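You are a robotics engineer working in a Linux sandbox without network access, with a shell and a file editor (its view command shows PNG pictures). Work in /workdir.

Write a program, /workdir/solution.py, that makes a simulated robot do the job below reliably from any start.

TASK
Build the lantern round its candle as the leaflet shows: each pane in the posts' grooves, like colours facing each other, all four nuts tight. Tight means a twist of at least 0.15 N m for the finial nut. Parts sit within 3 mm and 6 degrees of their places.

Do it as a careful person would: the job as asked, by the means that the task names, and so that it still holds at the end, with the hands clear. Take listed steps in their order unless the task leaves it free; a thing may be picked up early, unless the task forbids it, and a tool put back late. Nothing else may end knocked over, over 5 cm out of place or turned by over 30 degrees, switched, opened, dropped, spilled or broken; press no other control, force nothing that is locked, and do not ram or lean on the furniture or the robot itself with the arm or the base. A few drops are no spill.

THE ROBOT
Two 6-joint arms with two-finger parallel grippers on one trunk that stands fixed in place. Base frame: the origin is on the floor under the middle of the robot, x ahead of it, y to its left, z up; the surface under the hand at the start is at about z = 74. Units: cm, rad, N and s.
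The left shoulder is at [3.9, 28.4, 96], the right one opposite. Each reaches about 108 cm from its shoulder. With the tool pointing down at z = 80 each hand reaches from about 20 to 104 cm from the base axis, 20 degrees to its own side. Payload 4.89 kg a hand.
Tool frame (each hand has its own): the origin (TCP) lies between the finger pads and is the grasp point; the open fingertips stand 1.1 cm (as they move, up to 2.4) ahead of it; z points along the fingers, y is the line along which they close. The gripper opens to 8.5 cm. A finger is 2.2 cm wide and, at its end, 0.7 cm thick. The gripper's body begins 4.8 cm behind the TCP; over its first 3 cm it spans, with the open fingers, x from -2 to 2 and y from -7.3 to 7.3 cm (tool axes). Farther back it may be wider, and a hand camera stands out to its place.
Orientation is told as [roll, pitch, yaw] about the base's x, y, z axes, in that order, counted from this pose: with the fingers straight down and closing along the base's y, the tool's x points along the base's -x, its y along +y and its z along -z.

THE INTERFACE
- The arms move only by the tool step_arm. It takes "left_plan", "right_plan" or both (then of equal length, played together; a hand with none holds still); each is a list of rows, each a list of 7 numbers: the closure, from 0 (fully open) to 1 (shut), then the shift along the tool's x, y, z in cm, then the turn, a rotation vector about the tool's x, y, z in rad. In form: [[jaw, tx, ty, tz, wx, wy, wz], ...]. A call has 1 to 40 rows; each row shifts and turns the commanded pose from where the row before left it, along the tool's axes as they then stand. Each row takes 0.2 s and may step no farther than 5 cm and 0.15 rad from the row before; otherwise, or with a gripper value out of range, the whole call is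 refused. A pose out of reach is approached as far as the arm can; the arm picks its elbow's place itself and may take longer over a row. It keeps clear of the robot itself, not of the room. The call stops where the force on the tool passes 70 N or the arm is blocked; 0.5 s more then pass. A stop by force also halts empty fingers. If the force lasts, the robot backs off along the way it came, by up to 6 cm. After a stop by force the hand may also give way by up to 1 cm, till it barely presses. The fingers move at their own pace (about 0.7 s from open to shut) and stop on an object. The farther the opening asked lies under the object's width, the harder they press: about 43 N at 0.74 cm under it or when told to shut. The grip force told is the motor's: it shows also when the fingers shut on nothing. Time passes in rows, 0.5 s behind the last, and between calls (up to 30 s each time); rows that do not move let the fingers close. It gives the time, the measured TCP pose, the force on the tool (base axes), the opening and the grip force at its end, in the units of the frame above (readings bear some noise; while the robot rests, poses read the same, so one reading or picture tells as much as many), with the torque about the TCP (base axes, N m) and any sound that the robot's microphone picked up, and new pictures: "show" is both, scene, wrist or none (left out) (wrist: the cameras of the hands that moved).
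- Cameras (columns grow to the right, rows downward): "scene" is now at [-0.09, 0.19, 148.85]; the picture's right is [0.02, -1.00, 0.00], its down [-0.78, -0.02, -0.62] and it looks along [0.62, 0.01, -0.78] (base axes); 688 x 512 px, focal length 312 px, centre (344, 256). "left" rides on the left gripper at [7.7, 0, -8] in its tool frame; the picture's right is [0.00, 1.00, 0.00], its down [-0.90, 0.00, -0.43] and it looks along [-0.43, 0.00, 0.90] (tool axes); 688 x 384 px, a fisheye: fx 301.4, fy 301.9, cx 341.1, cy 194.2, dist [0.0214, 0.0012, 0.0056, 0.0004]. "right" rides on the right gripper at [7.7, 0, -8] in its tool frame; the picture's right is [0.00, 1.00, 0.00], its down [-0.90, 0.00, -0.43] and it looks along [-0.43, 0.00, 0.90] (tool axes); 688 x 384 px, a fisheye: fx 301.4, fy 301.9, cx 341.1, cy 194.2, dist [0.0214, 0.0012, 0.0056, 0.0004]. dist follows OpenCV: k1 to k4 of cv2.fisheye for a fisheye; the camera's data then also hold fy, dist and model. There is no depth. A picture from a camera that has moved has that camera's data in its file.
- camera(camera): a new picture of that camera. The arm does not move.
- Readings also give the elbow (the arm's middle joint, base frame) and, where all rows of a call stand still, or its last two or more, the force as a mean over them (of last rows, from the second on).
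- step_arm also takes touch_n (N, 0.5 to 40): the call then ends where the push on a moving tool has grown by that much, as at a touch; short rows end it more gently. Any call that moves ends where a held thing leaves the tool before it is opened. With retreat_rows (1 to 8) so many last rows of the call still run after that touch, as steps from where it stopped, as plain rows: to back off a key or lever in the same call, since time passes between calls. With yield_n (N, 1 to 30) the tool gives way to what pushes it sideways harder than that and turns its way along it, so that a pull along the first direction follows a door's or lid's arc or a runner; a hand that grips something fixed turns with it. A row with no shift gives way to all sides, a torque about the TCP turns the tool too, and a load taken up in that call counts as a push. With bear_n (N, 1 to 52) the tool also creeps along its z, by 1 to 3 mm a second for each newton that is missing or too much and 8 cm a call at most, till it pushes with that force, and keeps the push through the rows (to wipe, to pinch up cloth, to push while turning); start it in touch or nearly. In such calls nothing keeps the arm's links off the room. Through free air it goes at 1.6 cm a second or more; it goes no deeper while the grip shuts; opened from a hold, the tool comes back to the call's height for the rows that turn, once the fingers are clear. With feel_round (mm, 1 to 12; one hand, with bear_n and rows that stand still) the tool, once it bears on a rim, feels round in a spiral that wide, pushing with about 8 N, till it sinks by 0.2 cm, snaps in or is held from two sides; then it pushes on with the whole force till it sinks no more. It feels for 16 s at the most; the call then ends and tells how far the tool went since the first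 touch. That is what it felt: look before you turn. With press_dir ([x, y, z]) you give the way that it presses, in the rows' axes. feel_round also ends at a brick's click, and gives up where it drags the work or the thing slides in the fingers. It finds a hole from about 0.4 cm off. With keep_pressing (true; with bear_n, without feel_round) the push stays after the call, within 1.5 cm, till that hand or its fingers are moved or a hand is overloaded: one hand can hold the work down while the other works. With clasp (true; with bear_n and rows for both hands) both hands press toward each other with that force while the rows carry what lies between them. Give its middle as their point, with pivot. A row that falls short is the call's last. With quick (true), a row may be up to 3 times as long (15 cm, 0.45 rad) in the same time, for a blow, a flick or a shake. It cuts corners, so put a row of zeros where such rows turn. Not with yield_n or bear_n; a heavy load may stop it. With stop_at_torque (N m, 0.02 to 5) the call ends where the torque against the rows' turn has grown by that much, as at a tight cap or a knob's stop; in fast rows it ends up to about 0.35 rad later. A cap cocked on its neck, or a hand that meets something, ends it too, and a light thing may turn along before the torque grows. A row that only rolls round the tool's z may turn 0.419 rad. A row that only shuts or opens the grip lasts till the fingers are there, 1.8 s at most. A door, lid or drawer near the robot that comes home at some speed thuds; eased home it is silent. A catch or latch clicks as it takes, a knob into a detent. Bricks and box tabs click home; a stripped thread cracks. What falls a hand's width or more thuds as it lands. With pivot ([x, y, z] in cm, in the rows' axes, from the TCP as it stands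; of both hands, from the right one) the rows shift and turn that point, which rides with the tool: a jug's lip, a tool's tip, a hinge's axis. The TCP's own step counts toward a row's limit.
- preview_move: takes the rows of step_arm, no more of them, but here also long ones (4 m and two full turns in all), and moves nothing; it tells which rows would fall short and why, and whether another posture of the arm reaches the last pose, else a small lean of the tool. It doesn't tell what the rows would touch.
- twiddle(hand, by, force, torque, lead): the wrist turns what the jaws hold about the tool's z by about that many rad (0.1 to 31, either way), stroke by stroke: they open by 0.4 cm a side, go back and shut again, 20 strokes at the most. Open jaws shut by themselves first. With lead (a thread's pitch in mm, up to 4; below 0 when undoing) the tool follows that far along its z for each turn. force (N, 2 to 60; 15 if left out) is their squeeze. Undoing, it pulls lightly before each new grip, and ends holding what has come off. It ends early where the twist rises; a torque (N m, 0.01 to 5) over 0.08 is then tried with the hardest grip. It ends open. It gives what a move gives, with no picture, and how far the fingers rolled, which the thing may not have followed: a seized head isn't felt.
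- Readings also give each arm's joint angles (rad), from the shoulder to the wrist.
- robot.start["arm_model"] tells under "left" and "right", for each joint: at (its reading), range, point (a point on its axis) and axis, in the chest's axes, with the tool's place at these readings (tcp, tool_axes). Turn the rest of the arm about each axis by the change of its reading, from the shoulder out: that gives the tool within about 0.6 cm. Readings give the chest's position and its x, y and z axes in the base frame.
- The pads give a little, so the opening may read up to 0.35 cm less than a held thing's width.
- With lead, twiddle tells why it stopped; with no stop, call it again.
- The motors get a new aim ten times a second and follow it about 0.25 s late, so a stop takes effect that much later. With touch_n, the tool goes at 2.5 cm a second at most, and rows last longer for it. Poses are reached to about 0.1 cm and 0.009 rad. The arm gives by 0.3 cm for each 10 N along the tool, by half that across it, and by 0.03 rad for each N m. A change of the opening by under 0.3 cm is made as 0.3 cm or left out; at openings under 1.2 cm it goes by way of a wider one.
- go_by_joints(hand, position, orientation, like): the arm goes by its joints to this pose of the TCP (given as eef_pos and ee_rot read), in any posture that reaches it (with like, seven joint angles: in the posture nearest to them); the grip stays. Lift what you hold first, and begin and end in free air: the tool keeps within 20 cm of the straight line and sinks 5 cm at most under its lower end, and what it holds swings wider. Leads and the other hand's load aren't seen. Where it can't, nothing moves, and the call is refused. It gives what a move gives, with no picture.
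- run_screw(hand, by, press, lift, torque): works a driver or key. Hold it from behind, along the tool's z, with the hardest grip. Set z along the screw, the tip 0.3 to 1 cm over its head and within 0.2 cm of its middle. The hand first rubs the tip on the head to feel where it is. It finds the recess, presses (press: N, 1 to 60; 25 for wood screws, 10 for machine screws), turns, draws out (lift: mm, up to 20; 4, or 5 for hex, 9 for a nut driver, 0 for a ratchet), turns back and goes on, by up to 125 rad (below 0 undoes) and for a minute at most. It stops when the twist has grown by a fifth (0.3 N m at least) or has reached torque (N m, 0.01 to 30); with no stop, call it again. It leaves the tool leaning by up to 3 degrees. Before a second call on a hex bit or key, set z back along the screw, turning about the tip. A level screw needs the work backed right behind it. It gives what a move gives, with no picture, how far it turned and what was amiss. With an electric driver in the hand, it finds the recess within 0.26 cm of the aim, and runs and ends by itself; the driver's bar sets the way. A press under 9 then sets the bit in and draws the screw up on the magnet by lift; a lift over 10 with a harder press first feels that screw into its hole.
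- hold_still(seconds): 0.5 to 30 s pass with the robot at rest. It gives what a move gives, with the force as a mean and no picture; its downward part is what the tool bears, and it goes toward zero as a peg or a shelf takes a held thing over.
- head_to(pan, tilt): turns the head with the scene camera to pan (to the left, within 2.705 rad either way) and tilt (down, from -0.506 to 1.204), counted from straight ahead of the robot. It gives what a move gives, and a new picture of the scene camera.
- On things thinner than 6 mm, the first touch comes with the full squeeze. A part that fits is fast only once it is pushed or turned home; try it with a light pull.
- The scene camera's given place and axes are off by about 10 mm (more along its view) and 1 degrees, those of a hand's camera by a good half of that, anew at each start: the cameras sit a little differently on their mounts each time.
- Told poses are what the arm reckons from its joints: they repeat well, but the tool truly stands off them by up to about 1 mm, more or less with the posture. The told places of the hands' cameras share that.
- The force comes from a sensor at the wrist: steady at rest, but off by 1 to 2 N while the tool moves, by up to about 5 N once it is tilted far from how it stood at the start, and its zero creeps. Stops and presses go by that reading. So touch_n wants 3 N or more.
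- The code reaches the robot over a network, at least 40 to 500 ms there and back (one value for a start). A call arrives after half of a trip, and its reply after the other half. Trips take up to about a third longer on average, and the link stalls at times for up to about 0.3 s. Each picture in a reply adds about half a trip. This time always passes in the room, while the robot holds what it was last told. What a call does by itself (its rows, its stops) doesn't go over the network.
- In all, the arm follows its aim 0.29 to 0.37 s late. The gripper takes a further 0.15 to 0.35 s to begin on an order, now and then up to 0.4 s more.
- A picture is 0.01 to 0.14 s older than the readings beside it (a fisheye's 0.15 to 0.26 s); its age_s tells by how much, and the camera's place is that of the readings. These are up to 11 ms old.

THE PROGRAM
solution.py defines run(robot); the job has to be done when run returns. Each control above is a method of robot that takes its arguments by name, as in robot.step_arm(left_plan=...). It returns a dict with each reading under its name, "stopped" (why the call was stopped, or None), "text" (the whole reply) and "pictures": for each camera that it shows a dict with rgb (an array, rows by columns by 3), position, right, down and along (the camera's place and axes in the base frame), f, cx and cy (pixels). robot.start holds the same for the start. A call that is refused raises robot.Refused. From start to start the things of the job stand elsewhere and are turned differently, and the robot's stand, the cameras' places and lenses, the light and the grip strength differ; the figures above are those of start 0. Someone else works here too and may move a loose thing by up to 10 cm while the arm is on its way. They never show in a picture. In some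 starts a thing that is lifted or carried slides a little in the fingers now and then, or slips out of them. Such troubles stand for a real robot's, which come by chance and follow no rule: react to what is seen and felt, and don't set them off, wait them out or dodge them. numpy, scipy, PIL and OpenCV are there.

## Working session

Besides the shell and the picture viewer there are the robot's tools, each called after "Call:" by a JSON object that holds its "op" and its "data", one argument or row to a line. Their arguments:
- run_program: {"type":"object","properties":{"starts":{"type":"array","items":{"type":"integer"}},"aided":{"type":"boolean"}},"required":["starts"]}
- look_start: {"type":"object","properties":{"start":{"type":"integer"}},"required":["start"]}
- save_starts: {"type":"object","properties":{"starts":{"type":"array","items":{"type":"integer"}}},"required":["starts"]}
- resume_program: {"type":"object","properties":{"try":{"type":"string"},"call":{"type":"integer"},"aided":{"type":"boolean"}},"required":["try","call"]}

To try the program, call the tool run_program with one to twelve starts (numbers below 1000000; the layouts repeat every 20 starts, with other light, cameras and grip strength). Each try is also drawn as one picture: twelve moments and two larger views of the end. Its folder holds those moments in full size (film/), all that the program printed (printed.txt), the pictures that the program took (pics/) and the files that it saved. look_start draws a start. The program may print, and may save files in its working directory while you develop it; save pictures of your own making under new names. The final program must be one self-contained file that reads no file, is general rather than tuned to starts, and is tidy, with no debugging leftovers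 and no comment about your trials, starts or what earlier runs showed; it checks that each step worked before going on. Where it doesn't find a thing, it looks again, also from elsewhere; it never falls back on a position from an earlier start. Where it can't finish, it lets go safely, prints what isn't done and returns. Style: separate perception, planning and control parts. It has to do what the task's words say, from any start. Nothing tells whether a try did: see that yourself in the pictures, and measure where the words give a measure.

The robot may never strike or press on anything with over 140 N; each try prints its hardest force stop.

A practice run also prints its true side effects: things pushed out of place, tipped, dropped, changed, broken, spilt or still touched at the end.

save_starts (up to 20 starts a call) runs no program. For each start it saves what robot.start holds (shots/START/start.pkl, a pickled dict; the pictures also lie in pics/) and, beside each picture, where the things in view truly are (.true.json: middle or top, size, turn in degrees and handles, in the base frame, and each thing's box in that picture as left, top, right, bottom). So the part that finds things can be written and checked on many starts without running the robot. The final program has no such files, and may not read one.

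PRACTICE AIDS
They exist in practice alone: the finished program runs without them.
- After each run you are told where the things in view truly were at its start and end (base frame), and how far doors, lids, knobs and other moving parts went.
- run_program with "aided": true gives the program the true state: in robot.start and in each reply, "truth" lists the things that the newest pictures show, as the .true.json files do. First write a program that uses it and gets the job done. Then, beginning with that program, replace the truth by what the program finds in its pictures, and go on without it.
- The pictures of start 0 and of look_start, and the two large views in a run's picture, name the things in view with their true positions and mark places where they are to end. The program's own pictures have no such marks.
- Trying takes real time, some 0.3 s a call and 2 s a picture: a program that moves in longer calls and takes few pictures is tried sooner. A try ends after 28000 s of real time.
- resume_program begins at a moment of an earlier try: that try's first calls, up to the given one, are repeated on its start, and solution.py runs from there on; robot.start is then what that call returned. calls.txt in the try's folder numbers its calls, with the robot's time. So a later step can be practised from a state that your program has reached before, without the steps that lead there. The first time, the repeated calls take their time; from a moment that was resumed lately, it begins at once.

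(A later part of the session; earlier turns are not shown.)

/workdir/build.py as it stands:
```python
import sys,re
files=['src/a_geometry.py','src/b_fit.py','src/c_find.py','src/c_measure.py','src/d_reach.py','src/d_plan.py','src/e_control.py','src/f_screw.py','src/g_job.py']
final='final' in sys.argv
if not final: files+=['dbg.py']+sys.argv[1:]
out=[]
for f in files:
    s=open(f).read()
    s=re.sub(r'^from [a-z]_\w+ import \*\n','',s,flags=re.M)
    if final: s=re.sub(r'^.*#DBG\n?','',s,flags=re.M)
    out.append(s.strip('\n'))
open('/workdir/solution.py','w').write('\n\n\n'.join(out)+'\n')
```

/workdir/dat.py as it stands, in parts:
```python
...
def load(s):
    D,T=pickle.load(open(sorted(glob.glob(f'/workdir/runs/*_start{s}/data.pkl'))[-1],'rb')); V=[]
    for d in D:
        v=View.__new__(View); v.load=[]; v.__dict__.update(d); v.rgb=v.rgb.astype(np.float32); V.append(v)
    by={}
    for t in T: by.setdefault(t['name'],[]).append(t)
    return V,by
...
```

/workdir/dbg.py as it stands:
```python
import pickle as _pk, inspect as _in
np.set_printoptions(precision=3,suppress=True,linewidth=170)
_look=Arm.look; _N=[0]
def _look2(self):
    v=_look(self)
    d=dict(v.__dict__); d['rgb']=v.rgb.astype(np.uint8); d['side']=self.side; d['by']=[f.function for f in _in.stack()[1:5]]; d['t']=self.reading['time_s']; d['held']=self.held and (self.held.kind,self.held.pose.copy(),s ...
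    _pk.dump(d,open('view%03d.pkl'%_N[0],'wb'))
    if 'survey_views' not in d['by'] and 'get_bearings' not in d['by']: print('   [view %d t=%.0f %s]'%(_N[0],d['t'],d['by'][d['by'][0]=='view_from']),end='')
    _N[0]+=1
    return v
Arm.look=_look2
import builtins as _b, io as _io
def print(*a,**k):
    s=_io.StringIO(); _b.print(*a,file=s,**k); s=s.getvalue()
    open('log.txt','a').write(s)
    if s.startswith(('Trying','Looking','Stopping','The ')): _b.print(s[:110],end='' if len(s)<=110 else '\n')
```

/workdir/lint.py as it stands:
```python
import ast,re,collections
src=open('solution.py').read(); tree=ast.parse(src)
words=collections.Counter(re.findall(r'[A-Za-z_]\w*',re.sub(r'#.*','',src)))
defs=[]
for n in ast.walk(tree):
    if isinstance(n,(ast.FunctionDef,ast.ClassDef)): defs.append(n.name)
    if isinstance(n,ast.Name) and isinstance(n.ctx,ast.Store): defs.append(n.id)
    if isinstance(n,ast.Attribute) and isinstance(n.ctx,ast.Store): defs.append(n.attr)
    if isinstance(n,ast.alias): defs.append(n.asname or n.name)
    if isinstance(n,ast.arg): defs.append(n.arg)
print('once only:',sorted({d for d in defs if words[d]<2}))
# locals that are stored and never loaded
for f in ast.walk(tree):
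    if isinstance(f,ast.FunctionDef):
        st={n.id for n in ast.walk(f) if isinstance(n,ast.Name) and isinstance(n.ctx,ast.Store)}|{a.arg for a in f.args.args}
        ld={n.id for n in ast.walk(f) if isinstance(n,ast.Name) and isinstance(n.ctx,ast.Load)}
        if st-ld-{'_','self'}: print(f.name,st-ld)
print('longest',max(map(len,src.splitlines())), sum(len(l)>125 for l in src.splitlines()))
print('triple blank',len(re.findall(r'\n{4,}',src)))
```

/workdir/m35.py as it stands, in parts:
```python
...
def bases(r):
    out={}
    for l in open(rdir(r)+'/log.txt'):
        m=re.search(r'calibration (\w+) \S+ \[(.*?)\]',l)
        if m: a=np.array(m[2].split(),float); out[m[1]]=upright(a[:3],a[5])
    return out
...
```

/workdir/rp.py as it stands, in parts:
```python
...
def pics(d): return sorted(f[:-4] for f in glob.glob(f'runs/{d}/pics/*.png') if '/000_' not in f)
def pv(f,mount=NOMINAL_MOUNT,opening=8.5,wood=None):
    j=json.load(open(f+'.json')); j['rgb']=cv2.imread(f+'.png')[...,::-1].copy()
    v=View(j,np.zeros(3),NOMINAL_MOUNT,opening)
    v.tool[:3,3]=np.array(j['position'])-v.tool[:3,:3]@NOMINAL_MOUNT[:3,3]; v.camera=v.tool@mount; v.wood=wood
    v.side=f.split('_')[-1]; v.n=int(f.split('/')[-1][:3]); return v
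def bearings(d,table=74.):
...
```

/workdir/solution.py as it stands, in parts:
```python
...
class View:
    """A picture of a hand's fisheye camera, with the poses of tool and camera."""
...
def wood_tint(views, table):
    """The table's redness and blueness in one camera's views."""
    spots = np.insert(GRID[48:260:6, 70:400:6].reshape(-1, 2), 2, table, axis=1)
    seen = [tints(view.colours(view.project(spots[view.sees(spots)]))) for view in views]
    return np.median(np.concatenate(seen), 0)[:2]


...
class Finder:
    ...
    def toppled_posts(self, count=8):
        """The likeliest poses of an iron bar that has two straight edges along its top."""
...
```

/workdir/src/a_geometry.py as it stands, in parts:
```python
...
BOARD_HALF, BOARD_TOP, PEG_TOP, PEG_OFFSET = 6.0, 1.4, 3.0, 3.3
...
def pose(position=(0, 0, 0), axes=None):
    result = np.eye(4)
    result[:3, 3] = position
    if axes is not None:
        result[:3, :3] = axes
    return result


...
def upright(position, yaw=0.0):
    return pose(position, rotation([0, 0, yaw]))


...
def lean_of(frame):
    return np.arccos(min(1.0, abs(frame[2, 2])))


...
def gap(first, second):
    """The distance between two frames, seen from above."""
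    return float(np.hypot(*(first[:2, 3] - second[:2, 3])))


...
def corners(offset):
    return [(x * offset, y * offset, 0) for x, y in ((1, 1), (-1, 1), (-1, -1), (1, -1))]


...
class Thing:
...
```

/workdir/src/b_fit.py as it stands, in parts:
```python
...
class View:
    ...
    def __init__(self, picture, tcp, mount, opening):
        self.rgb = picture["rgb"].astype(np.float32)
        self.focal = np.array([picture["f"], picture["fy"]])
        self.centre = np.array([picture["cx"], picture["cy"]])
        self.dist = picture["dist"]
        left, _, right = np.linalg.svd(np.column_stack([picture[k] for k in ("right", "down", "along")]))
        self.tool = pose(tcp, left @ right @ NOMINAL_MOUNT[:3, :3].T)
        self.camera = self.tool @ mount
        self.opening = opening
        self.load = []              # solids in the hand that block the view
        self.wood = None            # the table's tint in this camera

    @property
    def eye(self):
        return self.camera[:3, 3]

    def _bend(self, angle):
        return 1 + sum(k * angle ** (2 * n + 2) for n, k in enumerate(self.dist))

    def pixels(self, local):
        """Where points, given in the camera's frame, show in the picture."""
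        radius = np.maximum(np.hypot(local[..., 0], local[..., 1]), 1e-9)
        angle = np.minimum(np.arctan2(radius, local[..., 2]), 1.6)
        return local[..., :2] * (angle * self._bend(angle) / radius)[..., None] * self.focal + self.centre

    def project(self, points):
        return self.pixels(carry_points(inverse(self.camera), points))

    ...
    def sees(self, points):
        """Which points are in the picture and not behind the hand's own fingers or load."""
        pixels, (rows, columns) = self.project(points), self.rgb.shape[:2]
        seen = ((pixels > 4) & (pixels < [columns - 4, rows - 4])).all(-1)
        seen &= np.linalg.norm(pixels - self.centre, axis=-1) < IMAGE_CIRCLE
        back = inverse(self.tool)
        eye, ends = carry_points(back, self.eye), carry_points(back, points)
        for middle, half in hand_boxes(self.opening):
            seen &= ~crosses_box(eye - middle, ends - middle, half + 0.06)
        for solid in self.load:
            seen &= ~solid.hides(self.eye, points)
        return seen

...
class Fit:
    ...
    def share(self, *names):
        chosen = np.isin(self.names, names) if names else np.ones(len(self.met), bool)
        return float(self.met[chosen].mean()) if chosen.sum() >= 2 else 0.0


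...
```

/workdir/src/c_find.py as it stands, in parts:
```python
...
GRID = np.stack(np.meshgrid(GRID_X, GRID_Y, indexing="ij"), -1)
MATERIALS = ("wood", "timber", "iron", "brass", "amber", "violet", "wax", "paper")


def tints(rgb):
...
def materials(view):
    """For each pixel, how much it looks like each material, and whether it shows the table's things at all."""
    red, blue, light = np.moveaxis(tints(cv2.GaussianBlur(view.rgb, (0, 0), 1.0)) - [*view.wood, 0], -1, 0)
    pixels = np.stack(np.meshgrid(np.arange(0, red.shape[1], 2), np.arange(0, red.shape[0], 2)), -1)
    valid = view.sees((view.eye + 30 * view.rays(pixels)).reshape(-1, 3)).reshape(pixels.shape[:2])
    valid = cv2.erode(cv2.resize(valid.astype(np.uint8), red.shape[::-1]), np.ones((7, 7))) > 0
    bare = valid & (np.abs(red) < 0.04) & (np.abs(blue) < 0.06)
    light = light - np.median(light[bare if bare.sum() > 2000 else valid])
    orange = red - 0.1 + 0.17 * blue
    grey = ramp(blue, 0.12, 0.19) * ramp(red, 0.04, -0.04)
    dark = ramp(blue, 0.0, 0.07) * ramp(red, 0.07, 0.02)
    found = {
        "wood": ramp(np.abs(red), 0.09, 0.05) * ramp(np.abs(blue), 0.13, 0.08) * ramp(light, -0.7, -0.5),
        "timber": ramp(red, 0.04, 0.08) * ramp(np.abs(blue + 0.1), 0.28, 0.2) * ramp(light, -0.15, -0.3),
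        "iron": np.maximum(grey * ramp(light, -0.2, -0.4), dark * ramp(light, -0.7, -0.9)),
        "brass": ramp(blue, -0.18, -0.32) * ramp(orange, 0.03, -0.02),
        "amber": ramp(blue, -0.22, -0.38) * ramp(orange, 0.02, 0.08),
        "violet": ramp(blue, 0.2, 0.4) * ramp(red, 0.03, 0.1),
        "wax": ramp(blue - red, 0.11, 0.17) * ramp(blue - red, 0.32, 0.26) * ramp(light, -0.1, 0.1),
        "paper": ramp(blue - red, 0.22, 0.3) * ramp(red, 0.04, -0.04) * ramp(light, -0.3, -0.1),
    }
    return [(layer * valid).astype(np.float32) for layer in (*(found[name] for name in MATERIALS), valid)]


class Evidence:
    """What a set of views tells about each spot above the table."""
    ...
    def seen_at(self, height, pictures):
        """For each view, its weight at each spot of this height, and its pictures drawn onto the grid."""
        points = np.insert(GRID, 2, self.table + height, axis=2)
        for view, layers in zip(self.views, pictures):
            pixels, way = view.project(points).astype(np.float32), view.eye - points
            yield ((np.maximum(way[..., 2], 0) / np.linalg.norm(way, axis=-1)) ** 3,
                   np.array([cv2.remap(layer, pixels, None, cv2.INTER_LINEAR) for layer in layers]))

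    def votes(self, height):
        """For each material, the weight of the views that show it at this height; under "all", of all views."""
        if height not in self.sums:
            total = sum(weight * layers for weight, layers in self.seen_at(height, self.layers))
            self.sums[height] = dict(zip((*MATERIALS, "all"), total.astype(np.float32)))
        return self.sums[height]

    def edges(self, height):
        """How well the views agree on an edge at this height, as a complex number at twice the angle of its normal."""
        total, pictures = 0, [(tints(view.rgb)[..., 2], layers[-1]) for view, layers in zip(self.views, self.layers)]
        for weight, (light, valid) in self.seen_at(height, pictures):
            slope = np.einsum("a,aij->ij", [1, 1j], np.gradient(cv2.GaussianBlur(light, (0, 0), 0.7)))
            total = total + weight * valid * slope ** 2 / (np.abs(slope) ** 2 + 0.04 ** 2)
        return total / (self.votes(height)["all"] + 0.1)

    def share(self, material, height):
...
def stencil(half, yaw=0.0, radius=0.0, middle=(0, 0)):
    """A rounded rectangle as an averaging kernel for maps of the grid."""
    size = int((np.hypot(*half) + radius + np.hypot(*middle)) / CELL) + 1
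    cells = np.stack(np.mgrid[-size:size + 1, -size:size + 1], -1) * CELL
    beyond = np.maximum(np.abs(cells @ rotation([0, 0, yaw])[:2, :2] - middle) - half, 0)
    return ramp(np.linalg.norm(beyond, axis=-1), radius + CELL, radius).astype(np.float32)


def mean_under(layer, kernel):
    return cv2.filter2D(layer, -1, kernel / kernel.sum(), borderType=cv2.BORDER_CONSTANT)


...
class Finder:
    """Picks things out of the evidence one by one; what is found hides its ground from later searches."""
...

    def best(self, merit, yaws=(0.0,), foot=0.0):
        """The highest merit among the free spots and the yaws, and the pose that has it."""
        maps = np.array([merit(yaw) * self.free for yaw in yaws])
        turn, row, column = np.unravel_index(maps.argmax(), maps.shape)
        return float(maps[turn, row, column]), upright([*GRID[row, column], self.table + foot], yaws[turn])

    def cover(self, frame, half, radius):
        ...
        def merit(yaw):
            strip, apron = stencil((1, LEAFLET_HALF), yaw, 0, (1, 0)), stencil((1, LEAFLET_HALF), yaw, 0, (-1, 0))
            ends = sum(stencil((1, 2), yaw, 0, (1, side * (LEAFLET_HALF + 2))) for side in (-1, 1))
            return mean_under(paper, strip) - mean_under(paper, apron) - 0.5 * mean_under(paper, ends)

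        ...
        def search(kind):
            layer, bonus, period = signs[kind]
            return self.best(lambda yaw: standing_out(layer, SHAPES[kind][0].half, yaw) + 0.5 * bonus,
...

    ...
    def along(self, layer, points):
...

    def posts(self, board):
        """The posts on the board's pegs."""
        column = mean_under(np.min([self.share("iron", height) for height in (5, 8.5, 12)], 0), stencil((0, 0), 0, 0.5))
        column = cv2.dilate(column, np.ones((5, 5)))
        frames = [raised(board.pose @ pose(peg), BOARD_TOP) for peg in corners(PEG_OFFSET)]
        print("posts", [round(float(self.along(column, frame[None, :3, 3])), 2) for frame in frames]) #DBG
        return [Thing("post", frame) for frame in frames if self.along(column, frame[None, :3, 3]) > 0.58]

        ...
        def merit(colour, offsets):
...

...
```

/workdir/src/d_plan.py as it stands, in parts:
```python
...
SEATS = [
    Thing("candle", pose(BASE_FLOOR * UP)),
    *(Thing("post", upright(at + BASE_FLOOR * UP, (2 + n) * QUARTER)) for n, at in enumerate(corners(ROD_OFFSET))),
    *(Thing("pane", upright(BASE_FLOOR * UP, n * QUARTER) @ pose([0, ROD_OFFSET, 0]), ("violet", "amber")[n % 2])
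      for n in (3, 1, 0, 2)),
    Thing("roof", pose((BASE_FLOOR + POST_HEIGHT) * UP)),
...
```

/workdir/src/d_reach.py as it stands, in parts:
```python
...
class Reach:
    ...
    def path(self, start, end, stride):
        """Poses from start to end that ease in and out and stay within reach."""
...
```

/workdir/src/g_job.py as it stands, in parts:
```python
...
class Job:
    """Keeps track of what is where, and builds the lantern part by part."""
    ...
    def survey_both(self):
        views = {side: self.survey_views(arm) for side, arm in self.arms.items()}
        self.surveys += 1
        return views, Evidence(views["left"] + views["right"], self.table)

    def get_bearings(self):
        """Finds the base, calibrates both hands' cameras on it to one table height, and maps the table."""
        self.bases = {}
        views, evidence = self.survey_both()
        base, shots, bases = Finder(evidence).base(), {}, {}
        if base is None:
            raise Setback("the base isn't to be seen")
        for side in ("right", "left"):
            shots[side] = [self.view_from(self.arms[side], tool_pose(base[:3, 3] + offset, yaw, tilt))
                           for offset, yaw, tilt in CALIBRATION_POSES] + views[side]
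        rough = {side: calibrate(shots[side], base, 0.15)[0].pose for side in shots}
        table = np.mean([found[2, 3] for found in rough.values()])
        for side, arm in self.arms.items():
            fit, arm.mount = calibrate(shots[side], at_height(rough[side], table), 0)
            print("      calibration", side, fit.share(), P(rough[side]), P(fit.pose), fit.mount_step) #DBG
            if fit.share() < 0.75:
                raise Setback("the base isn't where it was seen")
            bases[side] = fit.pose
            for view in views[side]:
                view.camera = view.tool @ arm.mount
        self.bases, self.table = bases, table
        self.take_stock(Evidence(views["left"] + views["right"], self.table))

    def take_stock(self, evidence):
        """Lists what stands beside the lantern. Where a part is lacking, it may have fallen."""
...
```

```bash
cd /workdir; cat > m106.py <<'E'
import sys,os
os.environ['OMP_NUM_THREADS']='1'; os.environ['OPENBLAS_NUM_THREADS']='1'
from rp import *
cv2.setNumThreads(1)
np.set_printoptions(precision=2,suppress=True,linewidth=200)
def surveys(d):
    """indices where a 12-view survey begins"""
    F=pics(d); out=[]
    J=[json.load(open(f+'.json')) for f in F]
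    side=[f.split('_')[-1] for f in F]
    for i in range(len(F)-11):
        if side[i:i+12]==['left']*6+['right']*6:
            z=[J[k]['position'][2] for k in range(i,i+12)]
            if min(z)>108 and max(z)<120 and np.ptp([J[k]['position'][0] for k in range(i,i+6)])>25 and np.ptp([J[k]['position'][0] for k in range(i+6,i+12)])>25: out.append(i)
    return F,out
for c in sorted(glob.glob('cache/*.pkl'))[int(sys.argv[1])::2]:
    d=c[6:-4]; mounts,wood,bases,loose=pickle.load(open(c,'rb'))
    F,S=surveys(d); board=[p for k,p,_ in loose if k=='board'][0]
    for i in S:
        V=[pv(f,mounts[f.split('_')[-1]],8.5,wood[f.split('_')[-1]]) for f in F[i:i+12]]
        E=Evidence(V,bases['left'][2,3]); f=Finder(E)
        def col(hs,mats=('iron',)):
            c=mean_under(np.min([sum(E.share(m,h) for m in mats) for h in hs],0),stencil((0,0),0,.5)); return cv2.dilate(c,np.ones((5,5)))
        pegs=[board@pose(p) for p in corners(PEG_OFFSET)]
        ghosts=[board@pose(p) for p in ([0,0,0],[3.3,0,0],[-3.3,0,0],[0,3.3,0],[0,-3.3,0])]
        at=lambda c,fs: np.array([f.along(c,x[None,:3,3]) for x in fs])
        c0=col((5,8.5,12))
        print(d,i,'old',at(c0,pegs),'ghost',at(c0,ghosts).max().round(2),'| h',[ (h,at(col((h,)),pegs)) for h in (5,8.5,12)],flush=True)
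E
(python3 m106.py 0 > v/l0.txt & python3 m106.py 1 > v/l1.txt; wait); sort v/l0.txt v/l1.txt | sed 's/array//g; s/[(),]//g'
```

```text
038_start84 0 old [0.77 0.7  0.77 0.87] ghost 0.26 | h [5 [0.77 0.71 0.77 0.87] dtype=float32 8.5 [0.9  0.91 0.95 0.98] dtype=float32 12 [0.97 0.97 0.97 0.97] dtype=float32]
038_start85 0 old [0.73 0.64 0.75 0.88] ghost 0.18 | h [5 [0.74 0.65 0.75 0.88] dtype=float32 8.5 [0.93 0.89 0.82 0.96] dtype=float32 12 [0.95 0.96 0.96 0.96] dtype=float32]
038_start86 0 old [0.8  0.75 0.74 0.83] ghost 0.23 | h [5 [0.81 0.8  0.74 0.84] dtype=float32 8.5 [0.94 0.94 0.94 0.94] dtype=float32 12 [0.97 0.96 0.97 0.97] dtype=float32]
038_start87 0 old [0.86 0.74 0.91 0.91] ghost 0.26 | h [5 [0.89 0.76 0.95 0.93] dtype=float32 8.5 [0.95 0.94 0.96 0.95] dtype=float32 12 [0.94 0.95 0.95 0.95] dtype=float32]
038_start88 0 old [0.83 0.68 0.66 0.89] ghost 0.21 | h [5 [0.84 0.74 0.68 0.9 ] dtype=float32 8.5 [0.94 0.9  0.86 0.94] dtype=float32 12 [0.96 0.96 0.96 0.97] dtype=float32]
038_start89 0 old [0.82 0.8  0.82 0.76] ghost 0.29 | h [5 [0.84 0.8  0.83 0.76] dtype=float32 8.5 [0.9  0.94 0.94 0.96] dtype=float32 12 [0.97 0.97 0.97 0.97] dtype=float32]
038_start90 0 old [0.85 0.77 0.89 0.95] ghost 0.21 | h [5 [0.89 0.81 0.89 0.95] dtype=float32 8.5 [0.97 0.97 0.94 0.98] dtype=float32 12 [0.97 0.97 0.98 0.97] dtype=float32]
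038_start90 107 old [0.   0.   0.03 0.  ] ghost 0.0 | h [5 [0.   0.   0.05 0.  ] dtype=float32 8.5 [0.   0.   0.07 0.  ] dtype=float32 12 [0.   0.   0.13 0.  ] dtype=float32]
038_start90 119 old [0.   0.   0.03 0.  ] ghost 0.02 | h [5 [0.   0.   0.03 0.  ] dtype=float32 8.5 [0.   0.   0.11 0.  ] dtype=float32 12 [0.01 0.   0.07 0.  ] dtype=float32]
038_start90 131 old [0.   0.   0.01 0.  ] ghost 0.03 | h [5 [0.   0.   0.02 0.02] dtype=float32 8.5 [0.   0.   0.13 0.  ] dtype=float32 12 [0.   0.   0.12 0.05] dtype=float32]
038_start90 59 old [0.   0.   0.02 0.  ] ghost 0.02 | h [5 [0.   0.   0.02 0.02] dtype=float32 8.5 [0.   0.   0.13 0.  ] dtype=float32 12 [-0.    0.    0.12  0.05] dtype=float32]
038_start90 71 old [0.   0.   0.03 0.  ] ghost 0.0 | h [5 [0.   0.   0.05 0.  ] dtype=float32 8.5 [0.   0.   0.06 0.  ] dtype=float32 12 [0.   0.   0.13 0.  ] dtype=float32]
038_start90 83 old [0.   0.   0.03 0.  ] ghost 0.02 | h [5 [0.   0.   0.04 0.  ] dtype=float32 8.5 [ 0.    0.    0.11 -0.  ] dtype=float32 12 [ 0.02  0.    0.06 -0.  ] dtype=float32]
038_start90 95 old [0.   0.   0.02 0.  ] ghost 0.03 | h [5 [0.   0.   0.02 0.02] dtype=float32 8.5 [0.   0.   0.13 0.  ] dtype=float32 12 [-0.    0.    0.12  0.05] dtype=float32]
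038_start91 0 old [0.8  0.64 0.6  0.82] ghost 0.25 | h [5 [0.8  0.64 0.6  0.82] dtype=float32 8.5 [0.92 0.83 0.79 0.92] dtype=float32 12 [0.97 0.97 0.97 0.97] dtype=float32]
040_start90 0 old [0.85 0.77 0.88 0.95] ghost 0.21 | h [5 [0.89 0.81 0.88 0.95] dtype=float32 8.5 [0.97 0.95 0.94 0.97] dtype=float32 12 [0.97 0.97 0.98 0.97] dtype=float32]
040_start92 0 old [0.86 0.79 0.76 0.86] ghost 0.31 | h [5 [0.87 0.8  0.77 0.89] dtype=float32 8.5 [0.93 0.95 0.94 0.94] dtype=float32 12 [0.97 0.97 0.96 0.97] dtype=float32]
040_start93 0 old [0.94 0.82 0.78 0.94] ghost 0.21 | h [5 [0.94 0.82 0.79 0.96] dtype=float32 8.5 [0.96 0.92 0.9  0.96] dtype=float32 12 [0.96 0.96 0.96 0.95] dtype=float32]
040_start94 0 old [0.8  0.71 0.75 0.9 ] ghost 0.22 | h [5 [0.82 0.72 0.76 0.91] dtype=float32 8.5 [0.89 0.89 0.88 0.96] dtype=float32 12 [0.97 0.97 0.97 0.97] dtype=float32]
043_start100 0 old [0.74 0.66 0.85 0.8 ] ghost 0.21 | h [5 [0.76 0.67 0.85 0.81] dtype=float32 8.5 [0.84 0.81 0.96 0.94] dtype=float32 12 [0.96 0.96 0.97 0.96] dtype=float32]
043_start100 101 old [0. 0. 0. 0.] ghost 0.0 | h [5 [0. 0. 0. 0.] dtype=float32 8.5 [0. 0. 0. 0.] dtype=float32 12 [0. 0. 0. 0.] dtype=float32]
043_start100 26 old [0.72 0.69 0.73 0.78] ghost 0.17 | h [5 [0.74 0.69 0.74 0.78] dtype=float32 8.5 [0.86 0.83 0.92 0.91] dtype=float32 12 [0.96 0.96 0.96 0.97] dtype=float32]
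043_start101 0 old [0.91 0.67 0.7  0.85] ghost 0.19 | h [5 [0.92 0.68 0.7  0.89] dtype=float32 8.5 [0.96 0.95 0.85 0.96] dtype=float32 12 [0.95 0.96 0.96 0.96] dtype=float32]
043_start102 0 old [0.96 0.88 0.88 0.77] ghost 0.28 | h [5 [0.96 0.88 0.89 0.82] dtype=float32 8.5 [0.97 0.92 0.92 0.96] dtype=float32 12 [0.97 0.96 0.96 0.96] dtype=float32]
043_start95 0 old [0.91 0.92 0.73 0.74] ghost 0.28 | h [5 [0.96 0.92 0.77 0.83] dtype=float32 8.5 [0.96 0.96 0.94 0.96] dtype=float32 12 [0.95 0.97 0.97 0.96] dtype=float32]
043_start95 112 old [0. 0. 0. 0.] ghost 0.0 | h [5 [0.   0.   0.03 0.  ] dtype=float32 8.5 [0. 0. 0. 0.] dtype=float32 12 [ 0.  0.  0. -0.] dtype=float32]
043_start95 126 old [0. 0. 0. 0.] ghost 0.0 | h [5 [0.   0.   0.05 0.01] dtype=float32 8.5 [0. 0. 0. 0.] dtype=float32 12 [0. 0. 0. 0.] dtype=float32]
043_start95 150 old [0. 0. 0. 0.] ghost 0.0 | h [5 [0. 0. 0. 0.] dtype=float32 8.5 [0. 0. 0. 0.] dtype=float32 12 [0.   0.   0.   0.03] dtype=float32]
043_start95 84 old [0. 0. 0. 0.] ghost 0.0 | h [5 [0.   0.   0.05 0.01] dtype=float32 8.5 [0. 0. 0. 0.] dtype=float32 12 [0. 0. 0. 0.] dtype=float32]
043_start95 98 old [0. 0. 0. 0.] ghost 0.0 | h [5 [0.   0.   0.02 0.03] dtype=float32 8.5 [0. 0. 0. 0.] dtype=float32 12 [0.   0.   0.   0.03] dtype=float32]
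043_start96 0 old [0.87 0.66 0.72 0.83] ghost 0.19 | h [5 [0.87 0.67 0.72 0.83] dtype=float32 8.5 [0.95 0.82 0.82 0.94] dtype=float32 12 [0.96 0.96 0.96 0.96] dtype=float32]
043_start96 125 old [0. 0. 0. 0.] ghost 0.0 | h [5 [0.   0.   0.01 0.  ] dtype=float32 8.5 [0. 0. 0. 0.] dtype=float32 12 [0.   0.   0.   0.04] dtype=float32]
043_start96 139 old [0. 0. 0. 0.] ghost 0.0 | h [5 [0.   0.   0.04 0.  ] dtype=float32 8.5 [0.   0.   0.   0.01] dtype=float32 12 [0. 0. 0. 0.] dtype=float32]
043_start96 28 old [0.69 0.67 0.81 0.88] ghost 0.2 | h [5 [0.71 0.67 0.82 0.88] dtype=float32 8.5 [0.9  0.91 0.94 0.96] dtype=float32 12 [0.97 0.97 0.97 0.96] dtype=float32]
043_start96 61 old [0.   0.88 0.76 0.  ] ghost 0.0 | h [5 [0.11 0.9  0.77 0.11] dtype=float32 8.5 [0.   0.91 0.9  0.  ] dtype=float32 12 [0.   0.96 0.97 0.07] dtype=float32]
043_start97 0 old [0.93 0.64 0.71 0.93] ghost 0.28 | h [5 [0.95 0.65 0.71 0.95] dtype=float32 8.5 [0.96 0.81 0.88 0.97] dtype=float32 12 [0.96 0.96 0.97 0.96] dtype=float32]
043_start98 0 old [0.76 0.73 0.67 0.83] ghost 0.22 | h [5 [0.87 0.77 0.67 0.83] dtype=float32 8.5 [0.96 0.92 0.83 0.96] dtype=float32 12 [0.96 0.97 0.96 0.96] dtype=float32]
043_start98 26 old [0.61 0.51 0.65 0.83] ghost 0.24 | h [5 [0.61 0.51 0.65 0.84] dtype=float32 8.5 [0.94 0.74 0.87 0.96] dtype=float32 12 [0.96 0.96 0.97 0.97] dtype=float32]
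043_start99 0 old [0.84 0.78 0.67 0.82] ghost 0.19 | h [5 [0.89 0.8  0.67 0.84] dtype=float32 8.5 [0.96 0.94 0.9  0.96] dtype=float32 12 [0.96 0.96 0.96 0.97] dtype=float32]
043_start99 98 old [0. 0. 0. 0.] ghost 0.0 | h [5 [0.   0.   0.03 0.02] dtype=float32 8.5 [0.   0.   0.   0.05] dtype=float32 12 [0.06 0.   0.12 0.17] dtype=float32]
044_start103 0 old [0.71 0.68 0.65 0.77] ghost 0.2 | h [5 [0.71 0.68 0.65 0.77] dtype=float32 8.5 [0.91 0.85 0.86 0.91] dtype=float32 12 [0.96 0.97 0.97 0.96] dtype=float32]
044_start104 0 old [0.8  0.84 0.79 0.9 ] ghost 0.26 | h [5 [0.8  0.84 0.79 0.9 ] dtype=float32 8.5 [0.93 0.95 0.95 0.97] dtype=float32 12 [0.97 0.97 0.96 0.97] dtype=float32]
044_start105 0 old [0.75 0.69 0.68 0.89] ghost 0.2 | h [5 [0.75 0.71 0.69 0.91] dtype=float32 8.5 [0.92 0.93 0.83 0.96] dtype=float32 12 [0.95 0.96 0.96 0.95] dtype=float32]
044_start105 99 old [0. 0. 0. 0.] ghost 0.0 | h [5 [0. 0. 0. 0.] dtype=float32 8.5 [0. 0. 0. 0.] dtype=float32 12 [0. 0. 0. 0.] dtype=float32]
044_start106 0 old [0.79 0.75 0.81 0.86] ghost 0.21 | h [5 [0.79 0.78 0.81 0.87] dtype=float32 8.5 [0.91 0.96 0.95 0.94] dtype=float32 12 [0.97 0.96 0.96 0.98] dtype=float32]
044_start106 98 old [0. 0. 0. 0.] ghost 0.0 | h [5 [0.   0.   0.04 0.08] dtype=float32 8.5 [0. 0. 0. 0.] dtype=float32 12 [0. 0. 0. 0.] dtype=float32]
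044_start107 0 old [0.78 0.66 0.94 0.83] ghost 0.2 | h [5 [0.82 0.67 0.96 0.88] dtype=float32 8.5 [0.94 0.93 0.95 0.95] dtype=float32 12 [0.94 0.95 0.96 0.95] dtype=float32]
044_start108 0 old [0.86 0.75 0.71 0.91] ghost 0.22 | h [5 [0.87 0.8  0.77 0.91] dtype=float32 8.5 [0.96 0.91 0.91 0.96] dtype=float32 12 [0.96 0.96 0.97 0.97] dtype=float32]
044_start109 0 old [0.78 0.78 0.78 0.79] ghost 0.3 | h [5 [0.78 0.79 0.78 0.81] dtype=float32 8.5 [0.89 0.91 0.92 0.96] dtype=float32 12 [0.97 0.97 0.97 0.98] dtype=float32]
044_start109 26 old [0.79 0.86 0.93 0.86] ghost 0.25 | h [5 [0.82 0.88 0.93 0.86] dtype=float32 8.5 [0.97 0.96 0.97 0.97] dtype=float32 12 [0.97 0.96 0.96 0.98] dtype=float32]
044_start110 0 old [0.87 0.82 0.87 0.93] ghost 0.22 | h [5 [0.91 0.84 0.87 0.94] dtype=float32 8.5 [0.97 0.96 0.94 0.96] dtype=float32 12 [0.97 0.97 0.97 0.97] dtype=float32]
044_start110 79 old [0.   0.   0.02 0.  ] ghost 0.01 | h [5 [0.   0.   0.03 0.02] dtype=float32 8.5 [0.   0.   0.13 0.  ] dtype=float32 12 [-0.    0.    0.13  0.05] dtype=float32]
044_start110 97 old [0. 0. 0. 0.] ghost 0.0 | h [5 [ 0.    0.    0.07 -0.  ] dtype=float32 8.5 [0.   0.   0.08 0.  ] dtype=float32 12 [0.   0.   0.07 0.  ] dtype=float32]
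045_start111 0 old [0.59 0.64 0.59 0.66] ghost 0.22 | h [5 [0.59 0.64 0.6  0.66] dtype=float32 8.5 [0.81 0.85 0.78 0.83] dtype=float32 12 [0.97 0.97 0.97 0.98] dtype=float32]
045_start112 0 old [0.8  0.73 0.72 0.85] ghost 0.23 | h [5 [0.81 0.73 0.74 0.87] dtype=float32 8.5 [0.92 0.9  0.93 0.94] dtype=float32 12 [0.97 0.96 0.96 0.97] dtype=float32]
045_start112 95 old [ 0.  0. -0.  0.] ghost 0.0 | h [5 [0.   0.   0.05 0.02] dtype=float32 8.5 [ 0.  0. -0.  0.] dtype=float32 12 [0.   0.   0.15 0.01] dtype=float32]
045_start113 0 old [0.91 0.7  0.7  0.94] ghost 0.2 | h [5 [0.91 0.72 0.7  0.96] dtype=float32 8.5 [0.96 0.9  0.89 0.96] dtype=float32 12 [0.95 0.96 0.96 0.95] dtype=float32]
045_start113 91 old [0. 0. 0. 0.] ghost 0.0 | h [5 [0. 0. 0. 0.] dtype=float32 8.5 [0. 0. 0. 0.] dtype=float32 12 [0. 0. 0. 0.] dtype=float32]
045_start114 0 old [0.77 0.76 0.71 0.88] ghost 0.26 | h [5 [0.78 0.76 0.72 0.88] dtype=float32 8.5 [0.89 0.93 0.89 0.96] dtype=float32 12 [0.97 0.97 0.97 0.97] dtype=float32]
045_start114 26 old [0.86 0.64 0.71 0.87] ghost 0.19 | h [5 [0.87 0.7  0.71 0.89] dtype=float32 8.5 [0.95 0.89 0.88 0.96] dtype=float32 12 [0.97 0.97 0.97 0.97] dtype=float32]
045_start115 0 old [0.93 0.92 0.72 0.77] ghost 0.27 | h [5 [0.95 0.92 0.75 0.85] dtype=float32 8.5 [0.96 0.96 0.93 0.96] dtype=float32 12 [0.96 0.97 0.97 0.96] dtype=float32]
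045_start116 0 old [0.83 0.64 0.67 0.85] ghost 0.15 | h [5 [0.83 0.65 0.67 0.87] dtype=float32 8.5 [0.95 0.79 0.79 0.96] dtype=float32 12 [0.96 0.97 0.96 0.95] dtype=float32]
045_start117 0 old [0.92 0.66 0.72 0.94] ghost 0.27 | h [5 [0.93 0.67 0.73 0.97] dtype=float32 8.5 [0.96 0.83 0.87 0.97] dtype=float32 12 [0.96 0.96 0.97 0.96] dtype=float32]
045_start118 0 old [0.79 0.79 0.75 0.82] ghost 0.28 | h [5 [0.86 0.82 0.75 0.82] dtype=float32 8.5 [0.97 0.92 0.9  0.95] dtype=float32 12 [0.96 0.97 0.97 0.96] dtype=float32]
046_start119 0 old [0.81 0.83 0.74 0.85] ghost 0.22 | h [5 [0.89 0.87 0.75 0.85] dtype=float32 8.5 [0.96 0.96 0.93 0.95] dtype=float32 12 [0.96 0.96 0.96 0.96] dtype=float32]
046_start120 0 old [0.75 0.64 0.83 0.8 ] ghost 0.23 | h [5 [0.8  0.65 0.83 0.8 ] dtype=float32 8.5 [0.79 0.77 0.95 0.93] dtype=float32 12 [0.96 0.96 0.97 0.97] dtype=float32]
046_start121 0 old [0.9  0.65 0.58 0.8 ] ghost 0.19 | h [5 [0.91 0.68 0.58 0.84] dtype=float32 8.5 [0.96 0.93 0.8  0.91] dtype=float32 12 [0.96 0.96 0.96 0.95] dtype=float32]
046_start122 0 old [0.94 0.82 0.87 0.79] ghost 0.33 | h [5 [0.94 0.82 0.87 0.82] dtype=float32 8.5 [0.97 0.92 0.93 0.96] dtype=float32 12 [0.96 0.96 0.97 0.97] dtype=float32]
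046_start123 0 old [0.66 0.68 0.7  0.77] ghost 0.2 | h [5 [0.66 0.69 0.7  0.77] dtype=float32 8.5 [0.89 0.86 0.87 0.93] dtype=float32 12 [0.97 0.97 0.97 0.96] dtype=float32]
046_start123 87 old [0. 0. 0. 0.] ghost 0.0 | h [5 [0. 0. 0. 0.] dtype=float32 8.5 [0. 0. 0. 0.] dtype=float32 12 [0. 0. 0. 0.] dtype=float32]
046_start124 0 old [0.78 0.77 0.75 0.9 ] ghost 0.24 | h [5 [0.78 0.77 0.76 0.9 ] dtype=float32 8.5 [0.9  0.95 0.93 0.98] dtype=float32 12 [0.97 0.97 0.97 0.98] dtype=float32]
046_start125 0 old [0.82 0.76 0.75 0.91] ghost 0.26 | h [5 [0.83 0.79 0.77 0.93] dtype=float32 8.5 [0.94 0.95 0.88 0.96] dtype=float32 12 [0.96 0.96 0.96 0.96] dtype=float32]
046_start126 0 old [0.84 0.78 0.73 0.79] ghost 0.24 | h [5 [0.84 0.8  0.73 0.79] dtype=float32 8.5 [0.95 0.92 0.92 0.94] dtype=float32 12 [0.97 0.96 0.97 0.97] dtype=float32]
```

```bash
cd /workdir; python3 - <<'E'
def sub(f,*pairs):
    s=open(f).read()
    for a,b in pairs:
        assert s.count(a)==1,(f,a,s.count(a))
        s=s.replace(a,b)
    open(f,'w').write(s)
sub('src/b_fit.py',
('        self.rgb = picture["rgb"].astype(np.float32)\n','        self.image = picture["rgb"]\n'),
('''    @property
    def eye(self):''','''    @property
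    def rgb(self):
        return self.image.astype(np.float32)

    @property
    def eye(self):'''),
('self.project(points), self.rgb.shape[:2]','self.project(points), self.image.shape[:2]'))
sub('src/c_find.py',
('''MATERIALS = ("wood", "timber", "iron", "brass", "amber", "violet", "wax", "paper")
''','''MATERIALS = ("wood", "timber", "iron", "brass", "amber", "violet", "wax", "paper")
WHOLLY = 255                # what a pixel of a material's layer holds where it plainly shows that material
'''),
('''    return [(layer * valid).astype(np.float32) for layer in (*(found[name] for name in MATERIALS), valid)]''',
 '''    return [np.round(layer * valid * WHOLLY).astype(np.uint8) for layer in (*(found[name] for name in MATERIALS), valid)]'''),
('''            yield ((np.maximum(way[..., 2], 0) / np.linalg.norm(way, axis=-1)) ** 3,
''','''            yield ((np.maximum(way[..., 2], 0) / np.linalg.norm(way, axis=-1)).astype(np.float32) ** 3,
'''),
('''dict(zip((*MATERIALS, "all"), total.astype(np.float32)))''','''dict(zip((*MATERIALS, "all"), total / WHOLLY))'''),
('''        return total / (self.votes(height)["all"] + 0.1)
''','''        return total / WHOLLY / (self.votes(height)["all"] + 0.1)
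'''),
('''        maps = np.array([merit(yaw) * self.free for yaw in yaws])
        turn, row, column = np.unravel_index(maps.argmax(), maps.shape)
        return float(maps[turn, row, column]), upright([*GRID[row, column], self.table + foot], yaws[turn])
''','''        def peak(yaw):
            merits = merit(yaw) * self.free
            cell = np.unravel_index(merits.argmax(), merits.shape)
            return float(merits[cell]), upright([*GRID[cell], self.table], yaw)

        return max(map(peak, yaws), key=lambda found: found[0])
'''),
('def best(self, merit, yaws=(0.0,), foot=0.0):','def best(self, merit, yaws):'),
('''np.min([self.share("iron", height) for height in (5, 8.5, 12)], 0), stencil((0, 0), 0, 0.5))''',
 '''np.minimum(self.share("iron", 8.5), self.share("iron", 12)), stencil((0, 0), 0, 0.5))'''),
('frame[None, :3, 3]) > 0.58]','frame[None, :3, 3]) > 0.55]'))
sub('src/g_job.py',
('''        self.surveys += 1
        return views, Evidence(views["left"] + views["right"], self.table)
''','''        self.surveys += 1
        return views

    def evidence(self, views):
        return Evidence(views["left"] + views["right"], self.table)
'''),
('''        views, evidence = self.survey_both()
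        base, shots, bases = Finder(evidence).base(), {}, {}
''','''        views = self.survey_both()
        base, shots, bases = Finder(self.evidence(views)).base(), {}, {}
'''),
('''        self.take_stock(Evidence(views["left"] + views["right"], self.table))
''','''        self.take_stock(self.evidence(views))
'''),
('''        views, evidence = self.survey_both()
        base, parts, views = self.bases["left"], list(self.built.values()), views["left"] + views["right"]
''','''        evidence = self.evidence(self.survey_both())
        base, parts, views = self.bases["left"], list(self.built.values()), evidence.views
'''))
E
grep -n "\.best(\|survey_both\|\.rgb" src/*.py dbg.py | grep -v "^src/c_find.py.*def "
cat > m107.py <<'E'
import resource,time,sys,io,contextlib
from rp import *
d=sys.argv[1]; t=time.process_time()
with contextlib.redirect_stdout(io.StringIO()): F,mounts,wood,bases,loose=bearings(d)
print(d,len(loose),'cpu',time.process_time()-t,'peak MB',resource.getrusage(resource.RUSAGE_SELF).ru_maxrss/1024)
E
python3 m107.py 046_start121
```

```text
src/b_fit.py:66:        return resample(self.rgb, pixels)
src/c_find.py:32:    red, blue, light = np.moveaxis(tints(cv2.GaussianBlur(view.rgb, (0, 0), 1.0)) - [*view.wood, 0], -1, 0)
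src/c_find.py:79:        total, pictures = 0, [(tints(view.rgb)[..., 2], layers[-1]) for view, layers in zip(self.views, self.layers)]
src/c_find.py:152:        merit, frame = self.best(merit, np.radians(np.arange(-30, 31, 1.5)))
src/c_find.py:169:            return self.best(lambda yaw: standing_out(layer, SHAPES[kind][0].half, yaw) + 0.5 * bonus,
src/c_find.py:187:            merit, frame = self.best(merits.get, yaws)
src/c_find.py:303:            merit, frame = self.best(lambda yaw: standing_out(layer, SHAPES["roof"][0].half, yaw),
src/g_job.py:93:    def survey_both(self):
src/g_job.py:104:        views = self.survey_both()
src/g_job.py:139:        evidence = self.evidence(self.survey_both())
dbg.py:6:    d=dict(v.__dict__); d['rgb']=v.rgb.astype(np.uint8); d['side']=self.side; d['by']=[f.function for f in _in.stack()[1:5]]; d['t']=self.reading['time_s']; d['held']=self.held and (self.held.kind,self.held.pose.copy(),self.held.colour)
046_start121 17 cpu 15.577698382 peak MB 267.61328125
```

```bash
cd /workdir; head -20 ov.py; cat > m108.py <<'E'
import sys,os,io,contextlib,re,resource
os.environ['OMP_NUM_THREADS']='1'; os.environ['OPENBLAS_NUM_THREADS']='1'
src=sys.argv[1]; sys.path.insert(0,src)
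import glob,json,pickle
from g_job import *
import g_job; assert src in g_job.__file__
cv2.setNumThreads(1)
exec('def pics'+open('rp.py').read().split('def pics')[1])
exec('def surveys'+open('m106.py').read().split('def surveys')[1].split('for c in sorted')[0])
out={}
for c in sorted(glob.glob('cache/*.pkl')):
    d=c[6:-4]; mounts,wood,bases,loose=pickle.load(open(c,'rb'))
    F,S=surveys(d)
    if d=='038_start90': S=S[:2]
    for i in S:
        V=[pv(f,mounts[f.split('_')[-1]],8.5,wood[f.split('_')[-1]]) for f in F[i:i+12]]
        job=Job.__new__(Job); job.bases=bases; job.built={}; job.let_go_at=bases['left']
        if i>=55: job.built={s:Thing(s.kind,s.pose) for s in SEATS if s.kind=='candle' or s.kind=='post' and (d,i)!=('043_start96',61)}
        buf=io.StringIO()
        with contextlib.redirect_stdout(buf): job.take_stock(Evidence(V,bases['left'][2,3]))
        out[d,i]=([(t.name,t.pose) for t in job.loose],buf.getvalue())
pickle.dump(out,open(sys.argv[2],'wb')); print(src,len(out),resource.getrusage(resource.RUSAGE_SELF).ru_maxrss/1024)
E
(timeout 560 python3 m108.py /workdir/src v/new.pkl & timeout 560 python3 m108.py /workdir/old/src_h v/old.pkl; wait)
```

```text
import sys,glob,pickle
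sys.path.insert(0,'/workdir/src')
from b_fit import *
from vw import grid
np.set_printoptions(precision=3,suppress=True,linewidth=170)
def P(T): return np.r_[T[:3,3],rotation_vector(T)]
def rdir(r): return glob.glob(f'/workdir/runs/{r:03d}_*')[0]
def lv(r,n):
    d=pickle.load(open(f'{rdir(r)}/view{n:03d}.pkl','rb')); v=View.__new__(View); v.load=[]; v.__dict__.update(d); v.rgb=v.rgb.astype(np.float32); return v
def show(v,box=None,f=3,fits=(),g=.6,at=None,size=(160,160)):
    if at is not None:
        c=v.project(np.array(at,float)); box=(int(np.clip(c[0]-size[0]/2,0,688-size[0])),int(np.clip(c[1]-size[1]/2,0,v.rgb.shape[0]-size[1])),*size)
    x0,y0,w,h=box or (0,0,688,v.rgb.shape[0])
    a=(255*(np.clip(v.rgb[y0:y0+h,x0:x0+w,::-1],0,255)/255.)**g).astype(np.uint8)
    a=cv2.resize(a,None,fx=f,fy=f,interpolation=cv2.INTER_CUBIC)
    for model,T in fits:
        e=model(carry_points(inverse(T),v.eye)); W=carry_points(T,e.rows[:,0]); s=v.sees(W)
        for p,ok in zip(v.project(W),s):
            q=((p-[x0,y0]+.5)*f-.5)
            cv2.circle(a,(int(round(q[0])),int(round(q[1]))),1,(0,0,255) if ok else (255,128,0),-1)
/workdir/src 67 522.8359375
```

```bash
cd /workdir; sed -e 's/    for i in S:/    for i in [i for i in S if 0<i<70]:/' m108.py > m109.py; timeout 300 python3 m109.py /workdir/old/src_h v/old.pkl; cat > m110.py <<'E'
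import pickle,re,numpy as np,sys
sys.path.insert(0,'src')
from a_geometry import *
np.set_printoptions(precision=2,suppress=True,linewidth=200)
new=pickle.load(open('v/new.pkl','rb')); old=pickle.load(open('v/old.pkl','rb'))
for (d,i) in new:
    if i==0: old[d,0]=([(Thing(k,p,c).name,p) for k,p,c in pickle.load(open(f'cache/{d}.pkl','rb'))[3]],'')
worst=0
for k in sorted(old):
    o,n=old[k][0],new[k][0]
    if len(o)!=len(n): print(k,'count',len(o),len(n))
    for name,p in o:
        g,q=min(((gap(p,q),q) for m,q in n if m==name),key=lambda x:x[0],default=(99,None))
        if g>0.3: print(k,name,'moved',g)
        worst=max(worst,g)
    if k[1]: print(k,len(n),[(m,q[:3,3],round(lean_of(q),2)) for m,q in n if lean_of(q)>.1])
print('worst',worst)
mins={}
for k,(n,txt) in new.items():
    if k[1]==0:
        for name,val in re.findall(r'(board|rack|roof|candle|nut|pane amber|pane violet) (\d\.\d+)',txt): mins.setdefault(name,[]).append(float(val))
        mins.setdefault('post',[]).extend(eval(re.search(r'posts (\[.*?\])',txt)[1]))
        if len(n)!=17: print('LACK',k)
for k,v in mins.items(): print(k,len(v),np.sort(v)[:5])
print('late posts',sorted(set(x for k,(n,t) in new.items() if k[1]>0 for x in eval(re.search(r'posts (\[.*?\])',t)[1]))))
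E
python3 m110.py
```

```text
/workdir/old/src_h 7 671.33203125
('038_start90', 59) 8 []
('043_start100', 26) 17 []
('043_start96', 28) 17 []
('043_start96', 61) 15 []
('043_start98', 26) 17 []
('044_start109', 26) 17 []
('045_start114', 26) 17 []
('046_start121', 0) count 16 17
worst 0.12622056483154578
board 44 [0.75 0.76 0.76 0.76 0.76]
roof 44 [0.63 0.63 0.65 0.69 0.71]
rack 44 [0.53 0.55 0.55 0.56 0.58]
pane violet 88 [0.95 0.96 0.96 0.96 0.97]
pane amber 88 [0.9  0.9  0.9  0.92 0.92]
candle 44 [0.62 0.72 0.73 0.75 0.76]
nut 176 [0.69 0.71 0.71 0.71 0.72]
post 176 [0.76 0.76 0.78 0.79 0.79]
late posts [0.0, 0.01, 0.12, 0.13, 0.71, 0.82, 0.84, 0.87, 0.88, 0.89, 0.9, 0.91, 0.92, 0.93, 0.94, 0.95, 0.96, 0.97]
```

```bash
cd /workdir; grep -l "toppled post" runs/*/printed.txt | head; cat > m111.py <<'E'
import sys,os,io,contextlib,re,resource
src=sys.argv[1]; sys.path.insert(0,src)
import glob,json,pickle
from g_job import *
np.set_printoptions(precision=2,suppress=True,linewidth=200)
d=sys.argv[2]
fs=sorted(glob.glob(f'runs/{d}/view*.pkl')); D=[pickle.load(open(f,'rb')) for f in fs]
idx=[i for i,x in enumerate(D) if 'survey_views' in x['by']]
groups=[idx[i:i+12] for i in range(0,len(idx)-11,12)]
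def mk(x):
    v=View.__new__(View); v.load=[]; x=dict(x); im=x.pop('rgb'); v.__dict__.update(x)
    if 'src_h' in src: v.rgb=im.astype(np.float32)
    else: v.image=im
    return v
for g in groups[int(sys.argv[3]):int(sys.argv[3])+1]:
    V=[mk(D[i]) for i in g]
    for h in (V[:6],V[6:]):
        w=wood_tint(h,74.)
        for v in h: v.wood=w
    f=Finder(Evidence(V,74.)); G=f.toppled_posts(4)
print(len(groups),resource.getrusage(resource.RUSAGE_SELF).ru_maxrss/1024)
E
d=$(grep -l "toppled post" runs/*/printed.txt | tail -1 | cut -d/ -f2); echo $d; grep -n "Looking again\|toppled post" runs/$d/printed.txt | head -8; python3 m111.py /workdir/src $d 1; python3 m111.py /workdir/old/src_h $d 1; python3 build.py final && python3 lint.py; diff old/final_d.py solution.py
```

```text
once only: ['run']
longest 124 0
triple blank 0
273c273
<         self.rgb = picture["rgb"].astype(np.float32)
---
>         self.image = picture["rgb"]
284a285,288
>     def rgb(self):
>         return self.image.astype(np.float32)
> 
>     @property
310c314
<         pixels, (rows, columns) = self.project(points), self.rgb.shape[:2]
---
>         pixels, (rows, columns) = self.project(points), self.image.shape[:2]
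586a591
> WHOLLY = 255                # what a pixel of a material's layer holds where it plainly shows that material
627c632
<     return [(layer * valid).astype(np.float32) for layer in (*(found[name] for name in MATERIALS), valid)]
---
>     return [np.round(layer * valid * WHOLLY).astype(np.uint8) for layer in (*(found[name] for name in MATERIALS), valid)]
643c648
<             yield ((np.maximum(way[..., 2], 0) / np.linalg.norm(way, axis=-1)) ** 3,
---
>             yield ((np.maximum(way[..., 2], 0) / np.linalg.norm(way, axis=-1)).astype(np.float32) ** 3,
650c655
<             self.sums[height] = dict(zip((*MATERIALS, "all"), total.astype(np.float32)))
---
>             self.sums[height] = dict(zip((*MATERIALS, "all"), total / WHOLLY))
659c664
<         return total / (self.votes(height)["all"] + 0.1)
---
>         return total / WHOLLY / (self.votes(height)["all"] + 0.1)
708c713
<     def best(self, merit, yaws=(0.0,), foot=0.0):
---
>     def best(self, merit, yaws):
710,712c715,720
<         maps = np.array([merit(yaw) * self.free for yaw in yaws])
<         turn, row, column = np.unravel_index(maps.argmax(), maps.shape)
<         return float(maps[turn, row, column]), upright([*GRID[row, column], self.table + foot], yaws[turn])
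---
>         def peak(yaw):
>             merits = merit(yaw) * self.free
>             cell = np.unravel_index(merits.argmax(), merits.shape)
>             return float(merits[cell]), upright([*GRID[cell], self.table], yaw)
> 
>         return max(map(peak, yaws), key=lambda found: found[0])
771c779
<         column = mean_under(np.min([self.share("iron", height) for height in (5, 8.5, 12)], 0), stencil((0, 0), 0, 0.5))
---
>         column = mean_under(np.minimum(self.share("iron", 8.5), self.share("iron", 12)), stencil((0, 0), 0, 0.5))
774c782
<         return [Thing("post", frame) for frame in frames if self.along(column, frame[None, :3, 3]) > 0.58]
---
>         return [Thing("post", frame) for frame in frames if self.along(column, frame[None, :3, 3]) > 0.55]
1685c1693,1696
<         return views, Evidence(views["left"] + views["right"], self.table)
---
>         return views
> 
>     def evidence(self, views):
>         return Evidence(views["left"] + views["right"], self.table)
1690,1691c1701,1702
<         views, evidence = self.survey_both()
<         base, shots, bases = Finder(evidence).base(), {}, {}
---
>         views = self.survey_both()
>         base, shots, bases = Finder(self.evidence(views)).base(), {}, {}
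1707c1718
<         self.take_stock(Evidence(views["left"] + views["right"], self.table))
---
>         self.take_stock(self.evidence(views))
1723,1724c1734,1735
<         views, evidence = self.survey_both()
<         base, parts, views = self.bases["left"], list(self.built.values()), views["left"] + views["right"]
---
>         evidence = self.evidence(self.survey_both())
>         base, parts, views = self.bases["left"], list(self.built.values()), evidence.viewsgrep: runs//printed.txt: No such file or directory
Traceback (most recent call last):
  File "/workdir/m111.py", line 15, in <module>
    for g in groups[int(sys.argv[3]):int(sys.argv[3])+1]:
                        ~~~~~~~~^^^
IndexError: list index out of range
Traceback (most recent call last):
  File "/workdir/m111.py", line 15, in <module>
    for g in groups[int(sys.argv[3]):int(sys.argv[3])+1]:
                        ~~~~~~~~^^^
IndexError: list index out of range
```

```bash
cd /workdir; grep -l "guess [0-9]" runs/*/printed.txt | head; grep -l "toppled_posts\|stray_posts" m*.py; for f in $(grep -l "toppled_posts\|stray_posts" m*.py | grep -v m111 | tail -1); do cat $f; done; grep -il "lying post\|post lies\|leaning" runs/*/printed.txt | head
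```

```text
m111.py
```

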